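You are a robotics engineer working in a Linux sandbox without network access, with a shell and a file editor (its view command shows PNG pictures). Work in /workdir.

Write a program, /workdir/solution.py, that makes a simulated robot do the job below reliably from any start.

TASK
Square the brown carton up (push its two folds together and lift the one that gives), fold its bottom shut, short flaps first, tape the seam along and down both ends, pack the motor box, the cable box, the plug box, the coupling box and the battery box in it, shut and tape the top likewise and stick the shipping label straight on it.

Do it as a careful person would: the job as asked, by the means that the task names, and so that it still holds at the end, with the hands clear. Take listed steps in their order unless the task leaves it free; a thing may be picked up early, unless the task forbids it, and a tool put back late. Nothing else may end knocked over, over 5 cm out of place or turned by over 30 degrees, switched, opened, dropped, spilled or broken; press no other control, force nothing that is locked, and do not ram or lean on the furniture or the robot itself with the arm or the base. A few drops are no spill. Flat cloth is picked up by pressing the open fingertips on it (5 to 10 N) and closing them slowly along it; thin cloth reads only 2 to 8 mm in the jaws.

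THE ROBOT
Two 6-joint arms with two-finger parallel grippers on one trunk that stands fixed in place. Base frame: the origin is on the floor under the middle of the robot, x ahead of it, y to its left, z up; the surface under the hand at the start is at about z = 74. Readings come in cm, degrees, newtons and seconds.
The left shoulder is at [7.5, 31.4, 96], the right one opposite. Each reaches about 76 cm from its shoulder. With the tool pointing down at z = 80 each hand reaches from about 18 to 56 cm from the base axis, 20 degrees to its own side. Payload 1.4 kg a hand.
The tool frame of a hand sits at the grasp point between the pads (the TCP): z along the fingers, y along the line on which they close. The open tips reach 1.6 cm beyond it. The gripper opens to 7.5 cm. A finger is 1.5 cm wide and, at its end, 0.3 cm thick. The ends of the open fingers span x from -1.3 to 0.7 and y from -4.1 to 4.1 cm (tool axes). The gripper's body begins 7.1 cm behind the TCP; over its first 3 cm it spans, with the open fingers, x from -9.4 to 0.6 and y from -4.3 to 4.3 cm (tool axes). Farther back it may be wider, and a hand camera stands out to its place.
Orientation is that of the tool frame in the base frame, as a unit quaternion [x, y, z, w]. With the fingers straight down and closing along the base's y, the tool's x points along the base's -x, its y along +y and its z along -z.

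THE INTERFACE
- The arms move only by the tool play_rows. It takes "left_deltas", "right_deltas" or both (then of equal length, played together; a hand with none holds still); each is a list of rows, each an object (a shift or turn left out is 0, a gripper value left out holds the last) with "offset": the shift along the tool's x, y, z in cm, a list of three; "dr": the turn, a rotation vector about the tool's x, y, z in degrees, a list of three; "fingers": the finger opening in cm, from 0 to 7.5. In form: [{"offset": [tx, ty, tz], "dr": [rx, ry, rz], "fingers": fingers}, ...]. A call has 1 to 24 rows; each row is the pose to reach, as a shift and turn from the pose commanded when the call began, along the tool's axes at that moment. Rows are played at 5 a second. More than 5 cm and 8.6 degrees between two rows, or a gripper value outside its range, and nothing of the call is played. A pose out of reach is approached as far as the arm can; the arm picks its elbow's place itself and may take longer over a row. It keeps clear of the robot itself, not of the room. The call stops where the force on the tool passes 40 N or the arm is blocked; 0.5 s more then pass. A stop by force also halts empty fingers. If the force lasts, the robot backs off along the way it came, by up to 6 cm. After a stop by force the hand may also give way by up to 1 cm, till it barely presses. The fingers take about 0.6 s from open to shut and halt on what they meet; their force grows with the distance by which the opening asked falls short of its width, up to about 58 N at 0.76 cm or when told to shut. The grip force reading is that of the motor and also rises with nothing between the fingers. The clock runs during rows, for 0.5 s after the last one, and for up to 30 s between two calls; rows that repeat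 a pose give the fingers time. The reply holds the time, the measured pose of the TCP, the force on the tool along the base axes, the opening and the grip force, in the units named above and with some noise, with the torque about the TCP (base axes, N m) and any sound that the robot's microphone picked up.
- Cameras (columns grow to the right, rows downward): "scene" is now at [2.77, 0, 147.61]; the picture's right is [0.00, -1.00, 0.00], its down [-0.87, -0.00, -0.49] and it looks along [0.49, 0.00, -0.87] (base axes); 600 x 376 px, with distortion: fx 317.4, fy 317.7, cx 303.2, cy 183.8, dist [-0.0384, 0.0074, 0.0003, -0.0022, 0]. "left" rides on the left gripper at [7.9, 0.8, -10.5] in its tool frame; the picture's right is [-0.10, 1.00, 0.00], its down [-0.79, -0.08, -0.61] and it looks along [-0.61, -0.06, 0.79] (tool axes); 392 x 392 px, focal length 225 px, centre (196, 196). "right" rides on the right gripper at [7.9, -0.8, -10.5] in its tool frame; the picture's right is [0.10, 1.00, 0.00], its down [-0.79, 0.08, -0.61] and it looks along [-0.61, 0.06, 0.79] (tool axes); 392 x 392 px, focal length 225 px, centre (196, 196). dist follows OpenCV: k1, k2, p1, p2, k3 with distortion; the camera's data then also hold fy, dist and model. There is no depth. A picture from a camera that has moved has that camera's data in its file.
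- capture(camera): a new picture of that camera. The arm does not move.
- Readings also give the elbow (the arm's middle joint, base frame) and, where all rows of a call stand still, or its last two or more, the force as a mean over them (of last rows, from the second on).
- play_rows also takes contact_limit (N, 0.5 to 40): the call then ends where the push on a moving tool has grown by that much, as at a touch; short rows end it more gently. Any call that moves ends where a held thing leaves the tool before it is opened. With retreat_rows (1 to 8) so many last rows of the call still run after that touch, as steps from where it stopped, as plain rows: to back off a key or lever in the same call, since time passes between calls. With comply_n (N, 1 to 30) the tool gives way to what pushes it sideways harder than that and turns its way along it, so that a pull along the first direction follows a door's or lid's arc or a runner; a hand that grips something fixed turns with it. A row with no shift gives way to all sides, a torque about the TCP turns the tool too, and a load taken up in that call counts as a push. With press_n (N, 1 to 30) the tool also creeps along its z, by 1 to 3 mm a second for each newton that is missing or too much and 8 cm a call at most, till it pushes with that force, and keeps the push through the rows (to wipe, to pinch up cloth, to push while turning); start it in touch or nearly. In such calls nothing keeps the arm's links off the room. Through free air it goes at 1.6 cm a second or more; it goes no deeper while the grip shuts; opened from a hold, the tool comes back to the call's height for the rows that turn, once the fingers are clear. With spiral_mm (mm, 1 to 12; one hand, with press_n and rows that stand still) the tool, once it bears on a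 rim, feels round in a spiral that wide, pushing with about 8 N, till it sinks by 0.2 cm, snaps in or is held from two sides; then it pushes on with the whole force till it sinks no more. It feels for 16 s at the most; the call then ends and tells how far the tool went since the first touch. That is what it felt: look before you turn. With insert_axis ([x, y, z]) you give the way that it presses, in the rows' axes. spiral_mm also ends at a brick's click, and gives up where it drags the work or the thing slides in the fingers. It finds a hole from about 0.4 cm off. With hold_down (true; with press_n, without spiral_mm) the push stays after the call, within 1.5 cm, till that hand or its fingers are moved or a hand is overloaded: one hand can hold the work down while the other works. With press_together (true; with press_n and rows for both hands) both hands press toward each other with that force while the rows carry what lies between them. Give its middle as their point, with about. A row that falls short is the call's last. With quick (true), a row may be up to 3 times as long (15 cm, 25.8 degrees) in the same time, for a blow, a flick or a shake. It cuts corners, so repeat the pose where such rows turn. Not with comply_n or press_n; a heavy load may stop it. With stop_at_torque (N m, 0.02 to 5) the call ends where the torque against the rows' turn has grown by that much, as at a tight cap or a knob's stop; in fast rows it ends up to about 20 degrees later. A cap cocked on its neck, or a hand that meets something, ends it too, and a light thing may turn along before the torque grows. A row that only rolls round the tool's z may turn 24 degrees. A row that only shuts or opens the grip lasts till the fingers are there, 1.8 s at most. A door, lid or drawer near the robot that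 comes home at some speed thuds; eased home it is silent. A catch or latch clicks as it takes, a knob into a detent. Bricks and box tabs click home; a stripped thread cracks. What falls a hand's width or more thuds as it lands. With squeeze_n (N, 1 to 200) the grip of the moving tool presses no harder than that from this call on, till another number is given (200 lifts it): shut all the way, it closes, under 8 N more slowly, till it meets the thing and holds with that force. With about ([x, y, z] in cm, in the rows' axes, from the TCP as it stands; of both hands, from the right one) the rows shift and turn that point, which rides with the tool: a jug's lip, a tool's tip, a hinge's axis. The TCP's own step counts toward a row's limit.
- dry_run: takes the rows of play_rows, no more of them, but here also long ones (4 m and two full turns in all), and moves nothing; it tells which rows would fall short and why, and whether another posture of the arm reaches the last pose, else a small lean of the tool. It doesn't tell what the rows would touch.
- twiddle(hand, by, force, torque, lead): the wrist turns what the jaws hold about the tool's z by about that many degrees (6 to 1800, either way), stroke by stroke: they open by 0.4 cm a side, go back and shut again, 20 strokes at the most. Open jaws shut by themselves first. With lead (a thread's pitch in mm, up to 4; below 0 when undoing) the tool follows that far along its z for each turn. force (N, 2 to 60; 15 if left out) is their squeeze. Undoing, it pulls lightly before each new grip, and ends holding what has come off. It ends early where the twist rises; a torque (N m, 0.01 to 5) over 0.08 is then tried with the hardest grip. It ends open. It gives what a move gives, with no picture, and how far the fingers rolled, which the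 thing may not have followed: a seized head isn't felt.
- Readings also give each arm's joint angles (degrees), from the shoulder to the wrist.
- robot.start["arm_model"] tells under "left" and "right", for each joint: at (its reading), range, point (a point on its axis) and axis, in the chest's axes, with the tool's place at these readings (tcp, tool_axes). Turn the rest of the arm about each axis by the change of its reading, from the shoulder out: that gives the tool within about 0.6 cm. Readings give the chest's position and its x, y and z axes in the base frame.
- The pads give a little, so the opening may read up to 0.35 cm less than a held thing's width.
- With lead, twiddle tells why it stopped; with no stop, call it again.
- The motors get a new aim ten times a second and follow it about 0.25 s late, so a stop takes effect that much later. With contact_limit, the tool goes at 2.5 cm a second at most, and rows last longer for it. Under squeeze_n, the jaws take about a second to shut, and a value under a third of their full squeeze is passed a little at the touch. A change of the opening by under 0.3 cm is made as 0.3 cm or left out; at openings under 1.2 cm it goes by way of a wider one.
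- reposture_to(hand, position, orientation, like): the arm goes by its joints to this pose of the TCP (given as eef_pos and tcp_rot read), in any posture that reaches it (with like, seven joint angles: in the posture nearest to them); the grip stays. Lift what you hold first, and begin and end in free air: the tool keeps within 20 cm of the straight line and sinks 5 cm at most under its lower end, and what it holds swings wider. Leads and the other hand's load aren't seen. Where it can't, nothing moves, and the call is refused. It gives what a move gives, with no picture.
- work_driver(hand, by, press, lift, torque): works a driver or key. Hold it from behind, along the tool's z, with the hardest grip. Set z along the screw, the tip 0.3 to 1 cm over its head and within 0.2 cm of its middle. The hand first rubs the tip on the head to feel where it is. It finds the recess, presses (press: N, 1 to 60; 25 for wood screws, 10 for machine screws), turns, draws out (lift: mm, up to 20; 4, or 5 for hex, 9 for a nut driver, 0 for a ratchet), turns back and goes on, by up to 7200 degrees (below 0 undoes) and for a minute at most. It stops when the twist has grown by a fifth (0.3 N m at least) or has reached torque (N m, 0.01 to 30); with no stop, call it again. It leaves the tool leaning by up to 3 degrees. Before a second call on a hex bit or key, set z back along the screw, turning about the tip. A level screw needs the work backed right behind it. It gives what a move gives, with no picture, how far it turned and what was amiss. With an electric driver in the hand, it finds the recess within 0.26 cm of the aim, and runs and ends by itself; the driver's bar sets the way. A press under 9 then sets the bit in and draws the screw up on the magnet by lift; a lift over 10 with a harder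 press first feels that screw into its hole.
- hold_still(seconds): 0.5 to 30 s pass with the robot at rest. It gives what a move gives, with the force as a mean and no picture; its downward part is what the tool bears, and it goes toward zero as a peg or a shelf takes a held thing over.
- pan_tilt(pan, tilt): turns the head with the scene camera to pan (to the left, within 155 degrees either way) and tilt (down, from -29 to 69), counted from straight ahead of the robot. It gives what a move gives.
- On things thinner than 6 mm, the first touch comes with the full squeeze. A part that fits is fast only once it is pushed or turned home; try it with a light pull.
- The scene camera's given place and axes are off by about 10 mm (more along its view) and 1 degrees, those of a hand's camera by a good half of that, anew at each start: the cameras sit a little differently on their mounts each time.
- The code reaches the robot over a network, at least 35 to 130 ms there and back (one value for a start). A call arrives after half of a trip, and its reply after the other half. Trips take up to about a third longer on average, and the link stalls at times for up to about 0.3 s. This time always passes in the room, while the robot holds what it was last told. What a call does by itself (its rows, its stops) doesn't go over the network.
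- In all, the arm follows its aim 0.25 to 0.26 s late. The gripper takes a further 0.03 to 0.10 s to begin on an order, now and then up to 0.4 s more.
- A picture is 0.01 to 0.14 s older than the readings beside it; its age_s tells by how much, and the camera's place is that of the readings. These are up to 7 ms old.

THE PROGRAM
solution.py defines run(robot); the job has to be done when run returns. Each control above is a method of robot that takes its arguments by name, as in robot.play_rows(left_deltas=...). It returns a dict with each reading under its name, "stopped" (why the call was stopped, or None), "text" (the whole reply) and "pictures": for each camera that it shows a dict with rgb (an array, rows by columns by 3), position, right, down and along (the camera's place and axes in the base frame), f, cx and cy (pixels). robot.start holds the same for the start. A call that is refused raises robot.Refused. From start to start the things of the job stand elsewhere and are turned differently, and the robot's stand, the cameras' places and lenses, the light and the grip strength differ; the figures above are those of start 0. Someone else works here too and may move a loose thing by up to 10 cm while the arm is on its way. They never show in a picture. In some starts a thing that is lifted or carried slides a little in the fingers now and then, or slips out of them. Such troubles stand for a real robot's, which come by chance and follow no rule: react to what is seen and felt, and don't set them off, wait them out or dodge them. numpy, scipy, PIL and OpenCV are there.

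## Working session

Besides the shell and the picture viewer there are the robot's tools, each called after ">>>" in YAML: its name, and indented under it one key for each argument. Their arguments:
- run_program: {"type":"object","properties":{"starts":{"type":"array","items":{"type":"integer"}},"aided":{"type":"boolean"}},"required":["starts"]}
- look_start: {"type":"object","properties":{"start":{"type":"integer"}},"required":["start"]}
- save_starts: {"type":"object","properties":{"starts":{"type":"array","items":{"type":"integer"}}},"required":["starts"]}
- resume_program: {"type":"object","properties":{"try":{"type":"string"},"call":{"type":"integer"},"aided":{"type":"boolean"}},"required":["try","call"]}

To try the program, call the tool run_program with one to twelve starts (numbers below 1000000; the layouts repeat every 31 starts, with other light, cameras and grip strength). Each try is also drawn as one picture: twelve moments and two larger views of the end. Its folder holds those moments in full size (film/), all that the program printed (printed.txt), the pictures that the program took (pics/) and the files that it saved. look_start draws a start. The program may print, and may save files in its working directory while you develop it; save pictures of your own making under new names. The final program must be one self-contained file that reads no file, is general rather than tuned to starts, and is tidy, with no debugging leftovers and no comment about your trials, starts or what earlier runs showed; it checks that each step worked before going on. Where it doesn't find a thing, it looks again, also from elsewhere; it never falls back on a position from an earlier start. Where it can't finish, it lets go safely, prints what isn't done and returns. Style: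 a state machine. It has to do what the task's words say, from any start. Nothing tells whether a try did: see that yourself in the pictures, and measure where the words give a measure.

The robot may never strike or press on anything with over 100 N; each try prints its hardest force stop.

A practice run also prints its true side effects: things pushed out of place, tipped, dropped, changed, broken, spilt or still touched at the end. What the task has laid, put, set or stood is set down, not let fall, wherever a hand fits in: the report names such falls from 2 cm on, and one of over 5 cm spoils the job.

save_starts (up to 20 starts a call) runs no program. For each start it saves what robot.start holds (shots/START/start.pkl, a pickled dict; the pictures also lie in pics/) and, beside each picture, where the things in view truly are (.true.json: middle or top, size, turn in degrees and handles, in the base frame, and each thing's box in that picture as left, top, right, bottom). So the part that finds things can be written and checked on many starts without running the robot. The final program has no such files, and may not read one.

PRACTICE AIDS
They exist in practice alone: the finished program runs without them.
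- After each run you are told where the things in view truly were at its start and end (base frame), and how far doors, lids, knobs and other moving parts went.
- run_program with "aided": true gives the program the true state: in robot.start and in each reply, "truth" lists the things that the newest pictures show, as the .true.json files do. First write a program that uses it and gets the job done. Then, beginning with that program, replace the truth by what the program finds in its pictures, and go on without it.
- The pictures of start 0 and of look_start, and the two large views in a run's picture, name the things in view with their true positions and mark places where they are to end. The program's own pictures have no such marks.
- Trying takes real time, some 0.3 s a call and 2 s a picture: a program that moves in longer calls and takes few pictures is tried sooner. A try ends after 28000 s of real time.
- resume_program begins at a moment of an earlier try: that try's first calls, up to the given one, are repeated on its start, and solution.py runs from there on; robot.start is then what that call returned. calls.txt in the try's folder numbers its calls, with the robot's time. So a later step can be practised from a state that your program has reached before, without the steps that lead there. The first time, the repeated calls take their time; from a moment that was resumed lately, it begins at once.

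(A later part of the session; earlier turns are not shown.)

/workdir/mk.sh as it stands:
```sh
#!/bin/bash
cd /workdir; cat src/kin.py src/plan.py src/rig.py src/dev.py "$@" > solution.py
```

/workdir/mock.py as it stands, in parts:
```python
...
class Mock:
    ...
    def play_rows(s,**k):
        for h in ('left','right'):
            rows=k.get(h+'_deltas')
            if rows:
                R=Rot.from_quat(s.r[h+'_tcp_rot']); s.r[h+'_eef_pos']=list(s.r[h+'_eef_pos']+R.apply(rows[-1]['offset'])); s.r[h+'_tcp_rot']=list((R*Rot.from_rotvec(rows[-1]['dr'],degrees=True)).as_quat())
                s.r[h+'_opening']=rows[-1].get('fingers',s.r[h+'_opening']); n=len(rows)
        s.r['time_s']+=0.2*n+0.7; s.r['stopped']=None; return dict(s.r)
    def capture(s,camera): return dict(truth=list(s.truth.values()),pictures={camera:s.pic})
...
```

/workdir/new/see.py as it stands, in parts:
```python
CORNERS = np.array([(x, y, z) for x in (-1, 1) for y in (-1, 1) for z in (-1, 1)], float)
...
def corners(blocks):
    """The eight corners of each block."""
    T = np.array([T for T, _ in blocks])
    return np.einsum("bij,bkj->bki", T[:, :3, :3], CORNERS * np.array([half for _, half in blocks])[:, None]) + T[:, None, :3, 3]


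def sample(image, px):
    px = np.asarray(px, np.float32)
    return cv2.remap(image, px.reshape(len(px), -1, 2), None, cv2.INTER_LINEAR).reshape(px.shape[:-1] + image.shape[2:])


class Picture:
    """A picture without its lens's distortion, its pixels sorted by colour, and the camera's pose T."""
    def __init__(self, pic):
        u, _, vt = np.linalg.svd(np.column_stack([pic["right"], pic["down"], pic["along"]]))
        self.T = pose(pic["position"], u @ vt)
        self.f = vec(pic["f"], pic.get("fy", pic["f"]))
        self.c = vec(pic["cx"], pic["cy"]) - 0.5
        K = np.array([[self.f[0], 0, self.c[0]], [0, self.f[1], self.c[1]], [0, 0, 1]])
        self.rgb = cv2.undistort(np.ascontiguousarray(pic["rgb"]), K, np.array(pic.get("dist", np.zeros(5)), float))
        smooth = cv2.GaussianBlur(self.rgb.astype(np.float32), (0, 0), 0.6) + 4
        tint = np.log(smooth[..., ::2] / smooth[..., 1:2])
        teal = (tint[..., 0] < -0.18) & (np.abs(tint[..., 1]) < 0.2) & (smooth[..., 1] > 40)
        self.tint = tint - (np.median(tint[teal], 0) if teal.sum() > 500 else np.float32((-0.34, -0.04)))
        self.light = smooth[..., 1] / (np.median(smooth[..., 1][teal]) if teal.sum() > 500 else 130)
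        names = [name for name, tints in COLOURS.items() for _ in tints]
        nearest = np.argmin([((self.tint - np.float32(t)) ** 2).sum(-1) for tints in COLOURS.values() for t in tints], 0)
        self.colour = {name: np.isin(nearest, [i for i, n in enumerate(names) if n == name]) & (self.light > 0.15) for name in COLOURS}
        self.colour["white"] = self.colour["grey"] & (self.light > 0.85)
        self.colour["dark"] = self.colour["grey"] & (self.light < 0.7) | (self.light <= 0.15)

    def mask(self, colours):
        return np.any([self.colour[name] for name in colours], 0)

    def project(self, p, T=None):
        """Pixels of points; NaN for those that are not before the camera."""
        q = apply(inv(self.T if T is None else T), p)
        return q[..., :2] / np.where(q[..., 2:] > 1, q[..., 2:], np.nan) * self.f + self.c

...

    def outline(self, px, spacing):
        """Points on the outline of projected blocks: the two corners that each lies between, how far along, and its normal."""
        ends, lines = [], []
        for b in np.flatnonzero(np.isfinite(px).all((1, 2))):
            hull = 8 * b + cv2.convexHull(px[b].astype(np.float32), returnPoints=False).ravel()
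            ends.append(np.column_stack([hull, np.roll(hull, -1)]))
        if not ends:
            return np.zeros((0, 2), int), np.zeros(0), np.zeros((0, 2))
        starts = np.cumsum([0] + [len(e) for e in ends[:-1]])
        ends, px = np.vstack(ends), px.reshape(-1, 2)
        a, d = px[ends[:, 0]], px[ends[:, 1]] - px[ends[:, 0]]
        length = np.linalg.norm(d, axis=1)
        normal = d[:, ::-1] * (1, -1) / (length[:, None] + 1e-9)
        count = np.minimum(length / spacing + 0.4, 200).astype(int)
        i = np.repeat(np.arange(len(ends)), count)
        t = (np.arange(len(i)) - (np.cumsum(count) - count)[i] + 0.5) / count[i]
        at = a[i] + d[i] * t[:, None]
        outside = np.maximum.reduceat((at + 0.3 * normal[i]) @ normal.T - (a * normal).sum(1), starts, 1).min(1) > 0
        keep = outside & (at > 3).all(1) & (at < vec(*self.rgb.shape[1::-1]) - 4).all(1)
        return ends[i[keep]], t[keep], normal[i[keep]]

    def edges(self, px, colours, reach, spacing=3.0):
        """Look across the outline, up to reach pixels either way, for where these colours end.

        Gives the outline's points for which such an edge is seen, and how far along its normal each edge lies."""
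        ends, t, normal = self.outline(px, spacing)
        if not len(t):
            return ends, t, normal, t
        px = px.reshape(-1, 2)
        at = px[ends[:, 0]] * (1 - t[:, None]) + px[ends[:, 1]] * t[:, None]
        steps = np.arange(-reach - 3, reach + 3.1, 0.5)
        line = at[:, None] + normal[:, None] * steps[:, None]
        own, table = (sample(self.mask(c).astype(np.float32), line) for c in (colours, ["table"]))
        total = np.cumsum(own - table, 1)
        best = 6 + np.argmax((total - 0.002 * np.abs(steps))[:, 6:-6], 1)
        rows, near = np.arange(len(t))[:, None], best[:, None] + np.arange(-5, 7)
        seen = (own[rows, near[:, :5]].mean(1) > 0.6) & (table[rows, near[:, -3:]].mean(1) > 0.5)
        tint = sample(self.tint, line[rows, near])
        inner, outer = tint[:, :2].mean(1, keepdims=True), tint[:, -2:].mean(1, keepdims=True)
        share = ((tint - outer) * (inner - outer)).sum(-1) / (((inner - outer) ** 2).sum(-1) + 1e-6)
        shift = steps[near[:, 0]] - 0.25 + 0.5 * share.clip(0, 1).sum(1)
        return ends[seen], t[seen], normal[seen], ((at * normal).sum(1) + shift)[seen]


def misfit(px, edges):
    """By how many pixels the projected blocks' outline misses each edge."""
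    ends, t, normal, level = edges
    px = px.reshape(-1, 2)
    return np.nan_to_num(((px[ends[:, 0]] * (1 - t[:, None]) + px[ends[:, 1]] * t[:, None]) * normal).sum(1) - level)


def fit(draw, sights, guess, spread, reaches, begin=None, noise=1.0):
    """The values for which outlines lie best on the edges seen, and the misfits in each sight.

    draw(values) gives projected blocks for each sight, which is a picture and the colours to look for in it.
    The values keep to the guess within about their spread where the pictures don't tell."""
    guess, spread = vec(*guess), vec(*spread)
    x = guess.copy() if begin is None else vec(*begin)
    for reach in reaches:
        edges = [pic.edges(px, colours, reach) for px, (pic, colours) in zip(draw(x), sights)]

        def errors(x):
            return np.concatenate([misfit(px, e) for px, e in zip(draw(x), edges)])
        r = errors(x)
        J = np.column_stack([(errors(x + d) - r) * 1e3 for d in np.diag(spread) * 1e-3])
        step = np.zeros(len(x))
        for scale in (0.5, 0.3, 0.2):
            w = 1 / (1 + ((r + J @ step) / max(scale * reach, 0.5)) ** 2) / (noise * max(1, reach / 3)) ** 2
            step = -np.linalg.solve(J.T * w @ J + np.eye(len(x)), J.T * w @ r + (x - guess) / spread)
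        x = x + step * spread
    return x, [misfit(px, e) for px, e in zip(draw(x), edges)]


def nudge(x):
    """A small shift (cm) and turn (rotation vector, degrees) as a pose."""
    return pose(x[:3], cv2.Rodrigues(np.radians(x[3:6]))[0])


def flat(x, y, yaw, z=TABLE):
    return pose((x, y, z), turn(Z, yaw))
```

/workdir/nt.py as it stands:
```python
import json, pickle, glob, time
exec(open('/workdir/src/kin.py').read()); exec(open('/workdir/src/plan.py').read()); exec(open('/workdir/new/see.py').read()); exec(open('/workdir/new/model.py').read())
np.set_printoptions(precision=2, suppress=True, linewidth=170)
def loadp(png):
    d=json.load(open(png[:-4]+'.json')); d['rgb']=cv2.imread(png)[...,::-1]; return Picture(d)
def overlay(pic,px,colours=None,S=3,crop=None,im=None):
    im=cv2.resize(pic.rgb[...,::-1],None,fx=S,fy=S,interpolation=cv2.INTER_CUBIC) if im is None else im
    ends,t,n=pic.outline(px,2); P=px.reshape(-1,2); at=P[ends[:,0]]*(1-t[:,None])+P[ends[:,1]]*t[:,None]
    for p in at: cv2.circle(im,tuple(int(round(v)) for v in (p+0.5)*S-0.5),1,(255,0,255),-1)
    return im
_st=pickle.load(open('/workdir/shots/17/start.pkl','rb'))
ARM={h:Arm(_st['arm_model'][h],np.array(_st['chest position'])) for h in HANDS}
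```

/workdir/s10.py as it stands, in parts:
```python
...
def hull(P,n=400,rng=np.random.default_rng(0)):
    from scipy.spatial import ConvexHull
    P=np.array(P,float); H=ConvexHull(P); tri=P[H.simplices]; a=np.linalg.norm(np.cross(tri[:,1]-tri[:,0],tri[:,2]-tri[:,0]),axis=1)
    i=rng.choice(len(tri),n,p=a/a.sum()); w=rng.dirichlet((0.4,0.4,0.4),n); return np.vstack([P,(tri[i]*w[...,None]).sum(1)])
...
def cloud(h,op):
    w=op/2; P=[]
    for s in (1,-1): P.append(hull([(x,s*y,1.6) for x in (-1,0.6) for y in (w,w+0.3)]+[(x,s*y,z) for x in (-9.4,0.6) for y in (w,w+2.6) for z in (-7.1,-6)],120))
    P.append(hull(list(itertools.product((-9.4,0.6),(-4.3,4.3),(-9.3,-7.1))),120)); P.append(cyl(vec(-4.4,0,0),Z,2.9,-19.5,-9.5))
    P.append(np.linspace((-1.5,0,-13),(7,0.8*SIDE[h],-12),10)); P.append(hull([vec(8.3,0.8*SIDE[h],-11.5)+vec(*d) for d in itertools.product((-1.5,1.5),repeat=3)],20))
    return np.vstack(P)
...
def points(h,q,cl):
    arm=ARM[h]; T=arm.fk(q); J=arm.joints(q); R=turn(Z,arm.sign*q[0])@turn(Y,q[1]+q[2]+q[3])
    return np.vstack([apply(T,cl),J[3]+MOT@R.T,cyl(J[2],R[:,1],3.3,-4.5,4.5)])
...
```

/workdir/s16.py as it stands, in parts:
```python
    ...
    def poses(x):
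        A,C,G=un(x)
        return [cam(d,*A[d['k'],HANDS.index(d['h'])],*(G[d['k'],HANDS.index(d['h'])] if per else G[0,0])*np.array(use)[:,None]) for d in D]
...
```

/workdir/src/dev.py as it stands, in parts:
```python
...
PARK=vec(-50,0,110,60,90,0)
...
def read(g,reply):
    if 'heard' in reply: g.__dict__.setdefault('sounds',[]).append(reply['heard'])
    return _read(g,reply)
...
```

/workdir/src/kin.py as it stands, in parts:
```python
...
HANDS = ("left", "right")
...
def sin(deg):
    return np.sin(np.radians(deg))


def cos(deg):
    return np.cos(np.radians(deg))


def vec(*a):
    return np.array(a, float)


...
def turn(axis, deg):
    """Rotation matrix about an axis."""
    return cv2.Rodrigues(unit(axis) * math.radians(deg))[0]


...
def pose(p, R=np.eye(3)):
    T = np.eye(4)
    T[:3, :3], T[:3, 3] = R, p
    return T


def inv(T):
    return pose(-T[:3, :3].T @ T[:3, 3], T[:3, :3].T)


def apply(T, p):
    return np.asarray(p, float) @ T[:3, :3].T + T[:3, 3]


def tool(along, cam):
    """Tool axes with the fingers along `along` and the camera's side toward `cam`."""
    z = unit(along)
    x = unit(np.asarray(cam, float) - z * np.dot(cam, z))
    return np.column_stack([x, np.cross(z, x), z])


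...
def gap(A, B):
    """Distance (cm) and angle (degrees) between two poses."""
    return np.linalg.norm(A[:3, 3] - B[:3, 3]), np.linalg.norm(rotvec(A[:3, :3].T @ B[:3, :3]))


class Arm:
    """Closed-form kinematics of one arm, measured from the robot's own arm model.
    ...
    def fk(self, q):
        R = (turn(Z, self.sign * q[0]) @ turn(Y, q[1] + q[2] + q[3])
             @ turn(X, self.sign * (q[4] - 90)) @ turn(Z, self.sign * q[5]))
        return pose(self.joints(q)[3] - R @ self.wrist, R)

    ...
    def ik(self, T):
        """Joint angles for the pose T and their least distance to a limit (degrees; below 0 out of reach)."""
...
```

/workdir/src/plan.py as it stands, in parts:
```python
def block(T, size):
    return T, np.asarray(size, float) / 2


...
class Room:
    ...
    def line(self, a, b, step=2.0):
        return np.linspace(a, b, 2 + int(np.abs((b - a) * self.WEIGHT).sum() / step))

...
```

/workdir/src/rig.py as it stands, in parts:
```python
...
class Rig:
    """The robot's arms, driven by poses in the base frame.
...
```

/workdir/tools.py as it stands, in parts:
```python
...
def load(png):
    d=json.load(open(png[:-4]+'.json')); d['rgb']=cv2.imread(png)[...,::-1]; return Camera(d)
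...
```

```bash
cd /workdir; for f in e12 e13 e29 e30; do echo "# $f"; cat exp/$f.py; done; tail -n 12 runs/025*/printed.txt | cut -c1-200; tail -n 14 runs/021*/printed.txt | cut -c1-160; tail -n 9 runs/047*/printed.txt | cut -c1-200; tail -n 8 runs/025*/solution.py; ls runs/057*/pics | grep png | tr '\n' ' '; ls runs/03[0-9]*/pics/*right.png
```

```text
# e12
def run(robot):
    g = Rig(robot)
    F=world(g); g.travel({'left':PARK}); F=world(g); c=F[:3,3]; print(c)
    def P(h,phi,r=6.0):
        s=SIDE[h]; a=np.interp(phi,(0,90,140),(58,35,22))
        p=vec(c[0],c[1]+s*8.7,92.7)+r*vec(0,-s*sin(phi),cos(phi))+0.3*vec(0,s*cos(phi),sin(phi))
        return tip(p,tool(vec(0,-s*sin(a),-cos(a)),s*Y))
    goto(g,{h:0 for h in HANDS},**{h:pose(SIDE[h]*4*Y)@P(h,0) for h in HANDS})
    last=-10
    for a in (20,45,70,90,105):
        g.follow({h:[P(h,b) for b in np.linspace(last,a,4)[1:]] for h in HANDS},step=1); last=a; state(g,a); carton(g)
    g.follow({h:[P(h,105)] for h in HANDS},push={h:-8*Z for h in HANDS}); robot.hold_still(seconds=3); state(g,'press'); carton(g)
    g.follow({h:[P(h,b) for b in (90,60,30,0,-10)] for h in HANDS},step=1,push={h:NONE for h in HANDS}); carton(g)
# e13
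def run(robot):
    g = Rig(robot)
    F=world(g); c=F[:3,3]
    P=fold2(g,c,11.8,92.3,(0,90,120,150,165))
    def ang():
        g.capture('scene'); return [g.truth.get('brown carton %s bottom flap'%s,{}).get('now') for s in ('left','right')]
    g.follow({h:[pose(SIDE[h]*4*Y)@g.goal[h]] for h in HANDS})
    goto(g,{h:0 for h in HANDS},**{h:pose(SIDE[h]*4*Y)@P(h,0) for h in HANDS})
    def cyc(al,ar,t):
        A={'left':al,'right':ar}
        g.follow({h:[P(h,b) for b in np.linspace(0,A[h],7)] for h in HANDS},step=1.5); 
        if t: robot.hold_still(seconds=t)
        a=ang()
        g.follow({h:[P(h,b) for b in np.linspace(A[h],10,7)] for h in HANDS},step=2.5); print(a,t,'->',ang())
    cyc(95,125,0); cyc(95,125,0); cyc(95,125,3); cyc(95,125,10); cyc(95,125,30); robot.hold_still(seconds=15); print(ang())
    cyc(135,150,3); cyc(160,170,3)
# e29
def run(robot):
    g = Rig(robot); g.travel({'left':PARK,'right':PARK}); regrip_gun(g)
    C=level(world(g)); tape(g,C,84.5); world(g); g.travel({'left':PARK}); put_gun(g); g.travel({'right':PARK}); world(g)
# e30
def run(robot):
    g = Rig(robot); C=level(world(g)); a=C[:3,0]; c=C[:3,3]
    g.travel({'left':view(g,'left',c-12*a+2*Z,-a+0.8*Z,18)},{'left':7.5}); g.capture('left'); g.travel({'left':PARK})
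    g.travel({'right':view(g,'right',c+12*a+2*Z,a+0.8*Z,16)},{'right':7.5}); g.capture('right'); g.travel({'right':PARK}); g.capture('scene')
    print({k:v for k,v in g.truth.items() if 'goal' in k or 'tape' in k or 'label' in k})
     front [38.8, 0.1, 74.2] yaw -90.0 tilt 0; bw=93 lw=87 rw=87 fbf=0 lbf=0 rbf=-0 ftf=0 ltf=0 rtf=-0
hold up [ 1. -0.  0.] x [0. 1. 0.] c [38.83 -0.3  82.86] grip [12.21  0.07 -3.27] [-12.3   -0.14  -3.41] 87.0
0.33 up [ 0.97  0.01 -0.25] x [-0.01  1.   -0.  ] c [41.22 -0.15 86.01] grip [12.21  0.19 -3.15] [-12.32  -0.    -3.21] 87.2
0.66 up [ 0.82  0.01 -0.57] x [-0.01  1.   -0.  ] c [42.68 -0.1  89.05] grip [12.23  0.41 -3.27] [-12.25   0.06  -3.24] 87.2
1 up [ 0.32  0.   -0.95] x [-0.03  1.   -0.01] c [42.96 -0.05 91.89] grip [12.2   0.62 -3.54] [-12.26   0.17  -3.21] 87.2
down up [ 0.18  0.   -0.98] x [-0.02  1.    0.  ] c [42.99 -0.18 88.58] grip [12.21  0.31 -3.38] [-12.25  -0.11  -3.17] 88.4
free up [-0. -0. -1.] x [-0.01  1.   -0.  ] c [43.65 -0.2  87.63] grip [16.31 -1.56 -3.53] [-16.08  -1.85  -3.21] 87.7
     front [35.0, 0.0, 87.6] yaw -89.0 tilt 90; in [43.7, 0.1, 92.1] -89.0; bw=92 lw=88 rw=88 bbf=0 fbf=0 lbf=0 rbf=-0 ftf=1 ltf=0 rtf=-0
no walls ['brown carton', 'motor box', 'brown carton inside', 'cable box', 'plug box', 'coupling box', 'battery box', 'shipping label', 'brown carton left wall'
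Traceback (most recent call last):
  File "solution.py", line 453, in run
    goto(g,{h:width for h in HANDS},**{h:P(h,4,1) for h in HANDS})
                                         ~^^^^^^^
  File "solution.py", line 451, in <lambda>
    P=lambda h,gap,dz=0: tip(F[:3,3]+side[h]*Y*(12.3+gap+ex)+dz*Z,mk(side[h]))
                             ~^^^^^^
TypeError: 'NoneType' object is not subscriptable
right (35.0, 35, np.float64(3.2)) 85
hold up [-0. -0. -1.] x [-0.85  0.53  0.  ] c [43.39 -1.05 87.62] grip [3.11 8.68 4.2 ] [ 2.5  -8.62  4.02]
0.33 up [-0.18  0.09 -0.98] x [-0.83  0.52  0.2 ] c [45.51 -2.06 89.97] grip [3.   8.64 4.15] [ 2.44 -8.6   3.96]
0.66 up [-0.43  0.25 -0.87] x [-0.73  0.47  0.49] c [47.57 -3.52 91.93] grip [2.92 8.68 4.11] [ 2.41 -8.61  4.01]
1 up [0.   0.03 1.  ] x [ 0.87 -0.49  0.01] c [43.05 -1.02 88.96] grip [2.72 8.74 3.83] [ 2.42 -8.62  3.87]
spun up [-0.38  0.2   0.9 ] x [ 0.77 -0.48  0.43] c [45.38 -2.21 87.39] grip [2.98 8.61 5.23] [ 2.22 -8.64  4.53]
down up [-0. -0.  1.] x [ 0.88 -0.48  0.  ] c [43.11 -1.11 79.23] grip [2.63 8.63 5.11] [ 2.06 -8.65  4.63]
free up [-0. -0.  1.] x [ 0.88 -0.48  0.  ] c [43.11 -1.14 79.23] grip [ 3.16 12.9   4.85] [  1.5  -12.77   4.19]
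     front [39.2, -8.9, 79.2] yaw 151.0 tilt 90; in [43.4, -1.3, 74.8] 151.0; 
        p=p0+(p1-p0)*t; p[2]=p0[2]+(top-p0[2])*t
        g.follow({h:[P(h,p,s0+(s1-s0)*t)] for h in HANDS},step=1,deg=5); tilt(t)
    g.follow({h:[P(h,p1+0.3*Z,s1)] for h in HANDS},step=0.7); tilt('down')
    g.follow({h:[P(h,p1,s1,0.3),P(h,p1,s1,4)] for h in HANDS},step=1,push={h:NONE for h in HANDS}); tilt('free')
def run(robot):
    g = Rig(robot)
    F=tframe(g)
    hang(g,apply(F,vec(0,0,-3.2)),12.3,74+21.5,vec(42,0,74+13.55+3.2),spin=(65,95)); carton(g)
453_scene.png 454_scene.png 459_scene.png 463_scene.png 466_scene.png 468_scene.png 470_scene.png 472_scene.png 473_scene.png 476_scene.png 479_scene.png 483_scene.png 485_scene.png 487_scene.png 489_scene.png 497_scene.png 499_scene.png runs/034_start48/pics/106_right.png
runs/035_start48/pics/103_right.png
runs/036_start48/pics/130_right.png
```

```bash
cd /workdir; cat > s19.py <<'E'
from nt import *
exec(open('new/model.py').read())
a=cv2.resize(cv2.imread('runs/035_start48/pics/103_right.png'),(600,600))
st,data=pickle.load(open('runs/063_start33/calib.pkl','rb'))
H=[d for d in data if d['name']!='scene']
b=[]
for k in (0,18,23):
    b.append(cv2.resize(H[k]['pic']['rgb'][...,::-1],(600,600)))
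s=cv2.resize(data[0]['pic']['rgb'][90:270,360:540,::-1],(600,600),interpolation=cv2.INTER_CUBIC)
cv2.imwrite('view/a.png',np.hstack([a,s,b[0]]))
E
python3 s19.py
```

```text
(no output)
```

View /workdir/view/a.png

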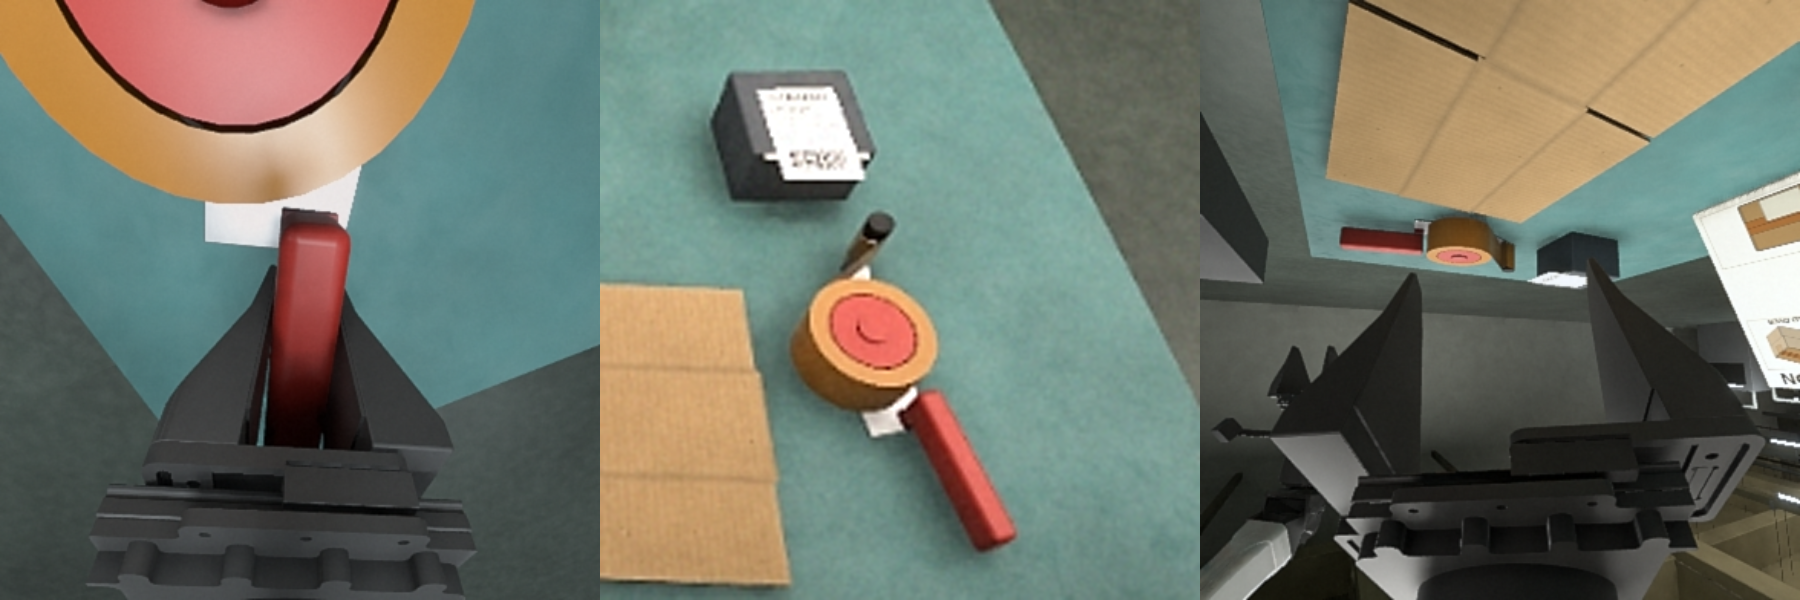

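```bash
cd /workdir; python3 - <<'E'
s=open('new/see.py').read()
s=s.replace('''    def edges(self, px, colours, reach, spacing=3.0):
        """Look across the outline, up to reach pixels either way, for where these colours end.

        Gives the outline's points for which such an edge is seen, and how far along its normal each edge lies."""
        ends, t, normal = self.outline(px, spacing)''','''    def edges(self, px, colours, ground, reach):
        """Look across the outline, up to reach pixels either way, for where the colours give way to those of the ground.

        Gives the outline's points for which such an edge is seen, and how far along its normal each edge lies."""
        ends, t, normal = self.outline(px)''')
s=s.replace("def outline(self, px, spacing):","def outline(self, px, spacing=2.5):")
s=s.replace('''        own, table = (sample(self.mask(c).astype(np.float32), line) for c in (colours, ["table"]))
        total = np.cumsum(own - table, 1)''','''        own, other = (sample(self.mask(c), line) for c in (colours, ground))
        total = np.cumsum(own - other, 1)''').replace("(table[rows, near[:, -3:]]","(other[rows, near[:, -3:]]")
s=s.replace('''        return np.any([self.colour[name] for name in colours], 0)''','''        if colours not in self.masks:
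            self.masks[colours] = np.any([self.colour[name] for name in colours.split()], 0).astype(np.float32)
        return self.masks[colours]''')
s=s.replace('''| (self.light <= 0.15)
''','''| (self.light <= 0.15)
        self.masks = {}
''')
s=s.replace('''        tint = sample(self.tint, line[rows, near])
''','''        tint = sample(self.look, line[rows, near])
''').replace('''        names = [name''','''        self.look = np.dstack([self.tint, 0.15 * np.minimum(self.light, 1.8)])
        names = [name''')
s=s.replace("pic.edges(px, colours, reach) for px, (pic, colours) in","pic.edges(px, colours, ground, reach) for px, (pic, colours, ground) in")
s=s.replace("which is a picture and the colours to look for in it.","which is a picture, the thing's colours and the ground's.")
s+='''

def agreement(sight, px):
    """The share of the blocks' outline along which the picture shows an edge."""
    pic, colours, ground = sight
    return (np.abs(misfit(px, pic.edges(px, colours, ground, 2))) < 1.2).sum() / max(len(pic.outline(px)[1]), 8)
'''
open('new/see.py','w').write(s)
E
cat > s20.py <<'E'
from nt import *
def disc(T, radius, height, n=12):
    return [block(T @ pose(np.zeros(3), turn(Z, 180 * i / n)), (2 * radius * cos(80 / n), 2 * radius * sin(92 / n), height)) for i in range(n)]
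S=[];W=[];Ls=[]
for run,G,Lb in (('063_start48',(40.4,-35.6,10),(64.5,-33,0)),('063_start33',(40.4-0.0,-40.6,10),(64.5,-38,0))):
    st,data=pickle.load(open(f'runs/{run}/calib.pkl','rb')); out=pickle.load(open(f'runs/{run}/poses.pkl','rb'))
    for d,(h,xs,n,T) in zip(data,out):
        pic=Picture(d['pic']); pic.T=T@nudge(xs)
        if n>140 and pic.mask('red').sum()>600 and h=='right': S.append((pic,'red','table tape brown orange grey dark')); W.append(flat(*G,76.9))
print(len(S))
def draw(x):
    return [p.project(corners(disc(G@pose((x[0],x[1],x[2])),x[3],0.1)+[block(G@pose(x[4:7]),x[7:10])]),p.T@nudge(x[10+6*i:16+6*i])) for i,((p,_,_),G) in enumerate(zip(S,W))]
x,r=fit(draw,S,(3,0.75,2.6,3.7,-9.3,-1.6,0,12.15,2.2,2.6)+(0,)*6*len(S),(0.5,)*10+(0.1,0.1,0.1,0.15,0.15,0.15)*len(S),(8,6,4,3,2,2))
print(x[:10],[(len(a),round(np.median(np.abs(a)),2)) for a in r])
S2=[(p,'red tape orange brown','table') for p,_,_ in S]; y=x.copy()
def draw2(x): return [p.project(corners(disc(G@pose(x[:3]),x[3],x[4])),p.T@nudge(y[10+6*i:16+6*i])) for i,((p,_,_),G) in enumerate(zip(S,W))]
x2,r=fit(draw2,S2,(3,0.75,0,5.5,5),(0.5,)*5,(6,4,3,2,2)); print(x2,[(len(a),round(np.median(np.abs(a)),2)) for a in r])
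E
python3 s20.py
```

```text
7
[ 3.47  1.21  2.52  3.54 -8.77 -1.5   0.01 12.42  1.95  2.78] [(23, np.float64(0.22)), (40, np.float64(0.12)), (18, np.float64(0.09)), (61, np.float64(0.22)), (78, np.float64(0.11)), (106, np.float64(0.14)), (65, np.float64(0.2))]
[3.54 1.23 0.15 5.3  4.89] [(7, np.float64(0.22)), (0, np.float64(nan)), (0, np.float64(nan)), (69, np.float64(0.19)), (52, np.float64(0.33)), (73, np.float64(0.23)), (36, np.float64(0.25))]
numpy/_core/fromnumeric.py:3860: RuntimeWarning: Mean of empty slice.
  return _methods._mean(a, axis=axis, dtype=dtype,
numpy/_core/_methods.py:144: RuntimeWarning: invalid value encountered in scalar divide
  ret = ret.dtype.type(ret / rcount)
```

```bash
cd /workdir; cat > s20.py <<'E'
from nt import *
import warnings; warnings.simplefilter('ignore')
def disc(T, radius, height, n=12):
    return [block(T @ pose(np.zeros(3), turn(Z, 180 * i / n)), (2 * radius * cos(80 / n), 2 * radius * sin(92 / n), height)) for i in range(n)]
ims=[]
for run in ('063_start48','063_start33'):
    st,data=pickle.load(open(f'runs/{run}/calib.pkl','rb')); out=pickle.load(open(f'runs/{run}/poses.pkl','rb')); T={}
    for d in data: T.update({t['name']:t for t in d['truth']})
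    t=T['red tape gun']; G=flat(*t['centre'][:2],t['yaw'],76.9); print(t); P=[]
    for d,(h,xs,n,T0) in zip(data,out):
        pic=Picture(d['pic']); pic.T=T0@nudge(xs)
        if n>140 and np.isfinite(pic.project(G[:3,3])).all() and pic.mask('red').sum()>400: P.append(pic)
    def draw(x):
        red=corners(disc(G@pose((x[0],x[1],x[2])),x[3],0.1)+[block(G@pose(x[4:7],turn(Z,x[10])),x[7:10])]); rol=corners(disc(G@pose((x[11],x[12],0.3)),x[13],5.2,4)); roll=corners(disc(G@pose((x[0],x[1],0.1)),x[14],4.9))
        return [p.project(V,p.T@nudge(x[15+6*i:21+6*i])) for i,p in enumerate(P) for V in (red,rol,roll)]
    S=[s for p in P for s in ((p,'red','table tape brown orange grey dark'),(p,'dark brown tape','table'),(p,'tape orange brown','table'))]
    x,r=fit(draw,S,(3,0.75,2.6,3.7,-9.3,-1.6,0,12.15,2.2,2.6,0,14.1,-5,1.25,5.5)+(0,)*6*len(P),(0.5,)*10+(2,0.5,0.5,0.1,0.3)+(0.05,0.05,0.05,0.1,0.1,0.1)*len(P),(8,6,4,3,2,2))
    print(len(P),x[:15],[len(a) for a in r])
    k=int(np.argmax([len(a) for a in r[::3]])); im=None
    for px in draw(x)[3*k:3*k+3]: im=overlay(P[k],px,S=2,im=im)
    ims.append(im[:600,:784])
cv2.imwrite('view/a.png',np.hstack(ims))
E
python3 s20.py
```

```text
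{'name': 'red tape gun', 'centre': [40.4, -35.6, 76.9], 'size': [30.7, 12.5, 5.8], 'yaw': 10.0, 'tilt': 0, 'foot_top_z': [74.0, 79.8], 'handles': [[31.5, -38.9, 76.9]]}
10 [ 3.65  1.21  2.46  3.57 -8.67 -1.57  0.04 12.46  1.84  2.97  0.82 13.66 -4.24  1.1   5.36] [71, 30, 52, 54, 0, 11, 38, 33, 40, 32, 0, 38, 71, 30, 53, 51, 24, 58, 23, 0, 6, 41, 0, 0, 44, 30, 41, 18, 0, 0]
{'name': 'red tape gun', 'centre': [40.4, -40.6, 76.9], 'size': [30.7, 12.5, 5.8], 'yaw': 10.0, 'tilt': 0, 'foot_top_z': [74.0, 79.8], 'handles': [[31.5, -43.9, 76.9]]}
20 [ 3.6   1.19  2.45  3.56 -8.71 -1.55  0.03 12.35  2.02  2.55  0.74 13.81 -4.37  1.03  5.33] [73, 32, 51, 70, 23, 33, 64, 11, 37, 57, 7, 73, 36, 19, 72, 75, 37, 78, 35, 31, 63, 73, 32, 50, 48, 29, 54, 65, 26, 42, 80, 32, 49, 54, 27, 29, 53, 0, 52, 61, 34, 66, 67, 32, 50, 78, 0, 53, 105, 0, 70, 64, 0, 39, 36, 29, 54, 56, 32, 54]
```

View /workdir/view/a.png

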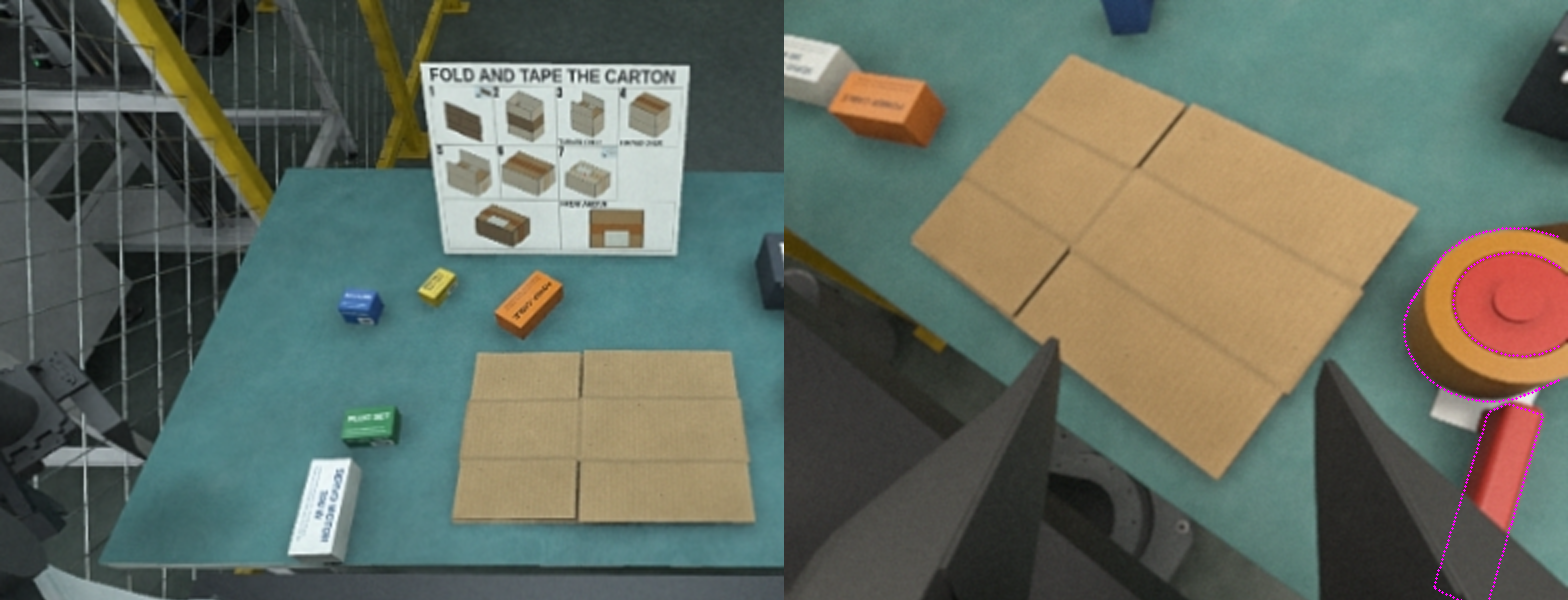

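```bash
cd /workdir; cat > s21.py <<'E'
from nt import *
run='063_start33'
st,data=pickle.load(open(f'runs/{run}/calib.pkl','rb')); out=pickle.load(open(f'runs/{run}/poses.pkl','rb'))
G=flat(40.4,-40.6,10,76.9); tiles=[]; c=[]
for d,(h,xs,n,T0) in zip(data,out):
    pic=Picture(d['pic']); pic.T=T0@nudge(xs); p=pic.project(apply(G,vec(14,-4.5,2.5)))
    if n>120 and np.isfinite(p).all() and (p>15).all() and (p<375).all() and h!='scene': c.append((np.linalg.norm(pic.T[:3,3]-apply(G,vec(14,-4.5,2.5))),pic))
c.sort(key=lambda a:a[0])
for dist,pic in c[:4]:
    S=40; vv,uu=np.mgrid[1:-9:-1/S,8:18:1/S]; px=pic.project(apply(G,np.stack([uu,vv,0*uu+2.6],-1))).astype(np.float32)
    im=cv2.remap(pic.rgb[...,::-1].copy(),px[...,0],px[...,1],cv2.INTER_CUBIC); im=np.clip(im.astype(float)*1.8,0,255).astype(np.uint8)
    for (u,v,r),col in (((14.1,-5,1.25),(255,0,255)),((13.75,-4.3,1.05),(0,255,0))): cv2.circle(im,(int((u-8)*S),int((1-v)*S)),int(r*S),col,1)
    cv2.putText(im,str(apply(inv(G),pic.T[:3,3]).round()),(4,20),0,0.6,(255,255,255),1); tiles.append(im)
cv2.imwrite('view/a.png',np.hstack(tiles))
E
python3 s21.py
```

```text
(no output)
```

View /workdir/view/a.png

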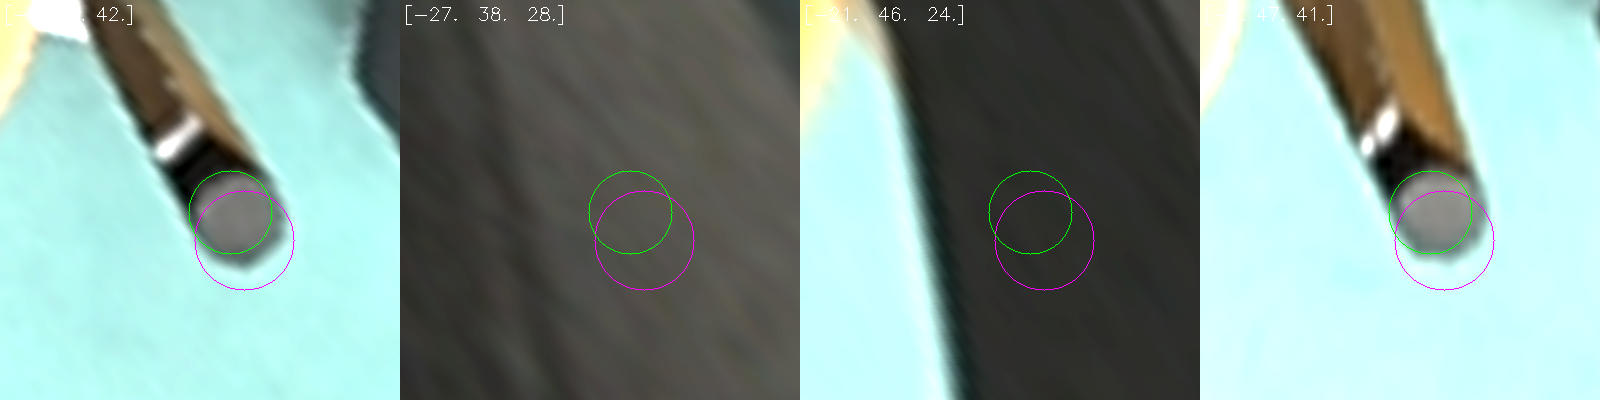

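```bash
cd /workdir
cat s10.py | head -30; cat > s22.py <<'E'
from nt import *
for run in ('063_start48','063_start33'):
    st,data=pickle.load(open(f'runs/{run}/calib.pkl','rb')); arm={h:Arm(st['arm_model'][h],np.array(st['chest position'])) for h in HANDS}; E=[]
    for d in data:
        h=d['name']
        if h=='scene': continue
        rd=d['read']; Tt=pose(rd[h+'_eef_pos'],Rot.from_quat(rd[h+'_tcp_rot']).as_matrix()); q=np.array(rd[h+'_joint angles'])[Arm.USED]
        E.append((*gap(arm[h].fk(q),Tt),*(arm[h].ik(Tt)[0]-q)))
    print(np.mean(E,0),np.std(E,0),np.abs(E).max(0))
E
python3 s22.py
```

```text
exec(open('/workdir/s9.py').read().split("if __name__")[0])
def hull(P,n=400,rng=np.random.default_rng(0)):
    from scipy.spatial import ConvexHull
    P=np.array(P,float); H=ConvexHull(P); tri=P[H.simplices]; a=np.linalg.norm(np.cross(tri[:,1]-tri[:,0],tri[:,2]-tri[:,0]),axis=1)
    i=rng.choice(len(tri),n,p=a/a.sum()); w=rng.dirichlet((0.4,0.4,0.4),n); return np.vstack([P,(tri[i]*w[...,None]).sum(1)])
def cyl(c,ax,r,l0,l1):
    u=unit(np.cross(ax,vec(0.3,0.5,0.8))); v=np.cross(ax,u)
    return np.array([c+ax*l+r*(u*cos(a)+v*sin(a)) for l in np.arange(l0,l1+0.1,1) for a in range(0,360,30)])
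def cloud(h,op):
    w=op/2; P=[]
    for s in (1,-1): P.append(hull([(x,s*y,1.6) for x in (-1,0.6) for y in (w,w+0.3)]+[(x,s*y,z) for x in (-9.4,0.6) for y in (w,w+2.6) for z in (-7.1,-6)],120))
    P.append(hull(list(itertools.product((-9.4,0.6),(-4.3,4.3),(-9.3,-7.1))),120)); P.append(cyl(vec(-4.4,0,0),Z,2.9,-19.5,-9.5))
    P.append(np.linspace((-1.5,0,-13),(7,0.8*SIDE[h],-12),10)); P.append(hull([vec(8.3,0.8*SIDE[h],-11.5)+vec(*d) for d in itertools.product((-1.5,1.5),repeat=3)],20))
    return np.vstack(P)
MOT=cyl(NONE,-X,2.9,0,9)
def points(h,q,cl):
    arm=ARM[h]; T=arm.fk(q); J=arm.joints(q); R=turn(Z,arm.sign*q[0])@turn(Y,q[1]+q[2]+q[3])
    return np.vstack([apply(T,cl),J[3]+MOT@R.T,cyl(J[2],R[:,1],3.3,-4.5,4.5)])
def dist(P,B):
    T,half=B; d=np.abs(apply(inv(T),P))-half; return (np.linalg.norm(np.maximum(d,0),axis=-1)+np.minimum(d.max(-1),0)).min()
def held(P,s,shift=0):
    """angle to which points (carton frame) hold the short flap at end s"""
    u=12.15-s*(P[:,0]+shift); v=P[:,2]-4.7; ok=(np.hypot(u,v)<8.4)&(u>0)&(np.abs(P[:,1])<7.5)
    return np.degrees(np.arctan2(u[ok],v[ok])).max() if ok.any() else 0
def rate(h,F,T,op,cl,show=False):
    q,m=ARM[h].ik(F@T)
    if m<0: return m-50
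    P=apply(inv(F),points(h,q,cl)); mine,other=('right','left') if h=='right' else ('left','right')
    a=min(held(P,s,d) for s in (1,-1) for d in (-0.8,0.8)); top=max(held(P,s) for s in (1,-1))
    c1=min(dist(P,blocks(np.eye(4),{other:k})[4+list(FLAPS).index(other)]) for k in (0,15,30,45,58)); B=blocks(np.eye(4),{})
[ 0.04  0.1  -0.02  0.02 -0.02  0.02 -0.02 -0.01] [0.02 0.05 0.07 0.08 0.06 0.08 0.09 0.12] [0.07 0.2  0.24 0.17 0.18 0.21 0.28 0.35]
[ 0.04  0.11  0.    0.03 -0.01  0.02  0.01 -0.02] [0.02 0.04 0.06 0.07 0.11 0.1  0.07 0.1 ] [0.07 0.2  0.15 0.24 0.41 0.23 0.13 0.28]
```

```bash
cd /workdir; cat > s23.py <<'E'
from nt import *
import itertools,sys
NONE=np.zeros(3); exec(open('s10.py').read().split('\n',1)[1].split('def held')[0])
SIZE={'motor':(12.5,5.2,4.3),'cable':(11,5.5,3.6),'plug':(7,4.8,3.2),'coupling':(4.2,5.2,4.0),'battery':(3.4,6,2.6)}
C=flat(42,2,-35,74.8)
WALL=[block(C@pose(p),s) for p,s in (((12.45,0,8.8),(1,20,17.6)),((-12.45,0,8.8),(1,20,17.6)),((0,9,9),(26,1,18)),((0,-9,9),(26,1,18)))]
CL={n:cloud('left',s[1]+0.8) for n,s in SIZE.items()}
BP={n:hull(CORNERS*np.array(s)/2,60) for n,s in SIZE.items()}
def grip(size,lean,off): return pose((off,0,size[2]/2-min(0.7+0.02*max(lean,0),size[2]-2.1)),tool(vec(sin(lean),0,-cos(lean)),-X))
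def one(n,x,placed,show=False):
    sx,sy,lean,side,off=x; s=vec(*SIZE[n])
    e=vec(0,-np.sign(sy)*s[1]/2,0); B=C@pose(vec(sx,sy,0)+e,turn(X,side*np.sign(sy)))@pose(vec(0,0,s[2]/2)-e); T=B@grip(s,lean,off)
    q,m=ARM['left'].ik(T); m2=ARM['left'].ik(pose((0,0,5))@T)[1]; P=points('left',q,CL[n]); rest=block(C@pose((sx,sy,s[2]/2)),s); Q=np.vstack([apply(B,BP[n]),apply(rest[0],BP[n])])
    d=[dist(P,b) for b in WALL+placed]+[dist(Q,b) for b in WALL+placed]
    if show: print(n,x.round(1),'m',round(m),round(m2),'hand',np.round(d[:4+len(placed)],1),'box',np.round(d[4+len(placed):],1),'tipz %.1f'%(P[:,2].min()-74.8))
    return d+[min(m,m2)/6,(s[0]/2-2.2-abs(off))*2+1.3 if s[0]>6 else 1.5-abs(off),(20-side)/2+1.2,(P[:,2].min()-74.8)*3+0.5],rest
def total(X_,show=False):
    placed=[];d=[]
    for n,x in zip(SIZE,X_):
        a,r=one(n,x,placed,show); placed.append(r); d+=a
    return -np.log(np.exp(-6*np.array(d)).sum())/6
x=np.array([(-4.4,4.7,0,17,3.5),(-5.2,-4.2,0,14,3.2),(6.8,4.8,28,17,-1),(3.6,-4.2,18,14,0),(8.7,-4,36,14,0)],float)
rng=np.random.default_rng(0); f=total(x)
for i in range(5000):
    y=x.copy(); k=rng.integers(5); y[k]+=rng.normal(0,1,5)*(0.15,0.15,1.5,1.5,0.2)*(rng.random(5)<0.5); g=total(y)
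    if g>f: x,f=y,g
total(x,True)
E
time python3 s23.py
```

```text
motor [-3.6  4.9  8.1 17.   4.1] m 39 30 hand [1.  1.  1.1 4.5] box [9.3 2.1 1.  9.5] tipz 1.5
cable [-4.7 -4.4  2.5 14.8  3.4] m 35 27 hand [0.4 0.4 4.6 0.8 0.9] box [11.1  1.8  9.3  1.3  3.1] tipz 1.0
plug [ 7.3  5.1 32.7 19.9 -1.3] m 65 62 hand [1.2 2.7 0.8 3.9 1.2 2.3] box [ 1.2 15.7  1.  10.1  1.1  4.4] tipz 0.2
coupling [ 3.7 -3.5 19.5 12.8 -0.1] m 52 48 hand [1.4 2.1 3.7 1.4 1.3 2.4 1.4] box [ 6.1 13.6  8.6  2.4  2.4  0.8  2.8] tipz 1.0
battery [ 8.4 -4.3 39.5 19.6 -0.7] m 69 67 hand [0.8 3.9 2.4 0.8 1.  0.9 0.8 1.2] box [ 1.9 18.6  8.9  1.2  4.8  5.9  3.1  0.9] tipz 0.2
real	0m42.857s
user	0m42.770s
sys	0m0.104s
```

```bash
cd /workdir
cat > exp/e34.py <<'E'
def run(robot):
    g = Rig(robot); h='left'; A=g.arm[h]
    def show(tag,r,q=None):
        g.read(r); print(tag,r['time_s'],r[h+'_eef_pos'],None if q is None else np.array(r[h+'_joint angles'])[Arm.USED]-q,{k:v for k,v in r.items() if 'reach' in k or k=='stopped'})
    show('zero',robot.play_rows(left_deltas=[{}]*2))
    def rep(q):
        T=A.fk(q); show('rep %s'%T[:3,3],robot.reposture_to(hand=h,position=T[:3,3].tolist(),orientation=Rot.from_matrix(T[:3,:3]).as_quat().tolist(),like=[q[0],q[1],0,*q[2:]]),q)
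        show(' zero',robot.play_rows(left_deltas=[{}]*2),q)
    rep(PARK); rep(PARK); q=vec(-20,60,30,0,90,0); rep(q)
    show('fwd',robot.play_rows(left_deltas=[{'offset':[0,0,k]} for k in (2,4,6,8,10)]))
    show('back',robot.play_rows(left_deltas=[{'offset':[0,0,-k]} for k in (2,4,6,8,10)]),q); rep(PARK)
    print(list(robot.capture(camera='scene').keys()))
E
./mk.sh exp/e34.py
```

```text
(no output)
```

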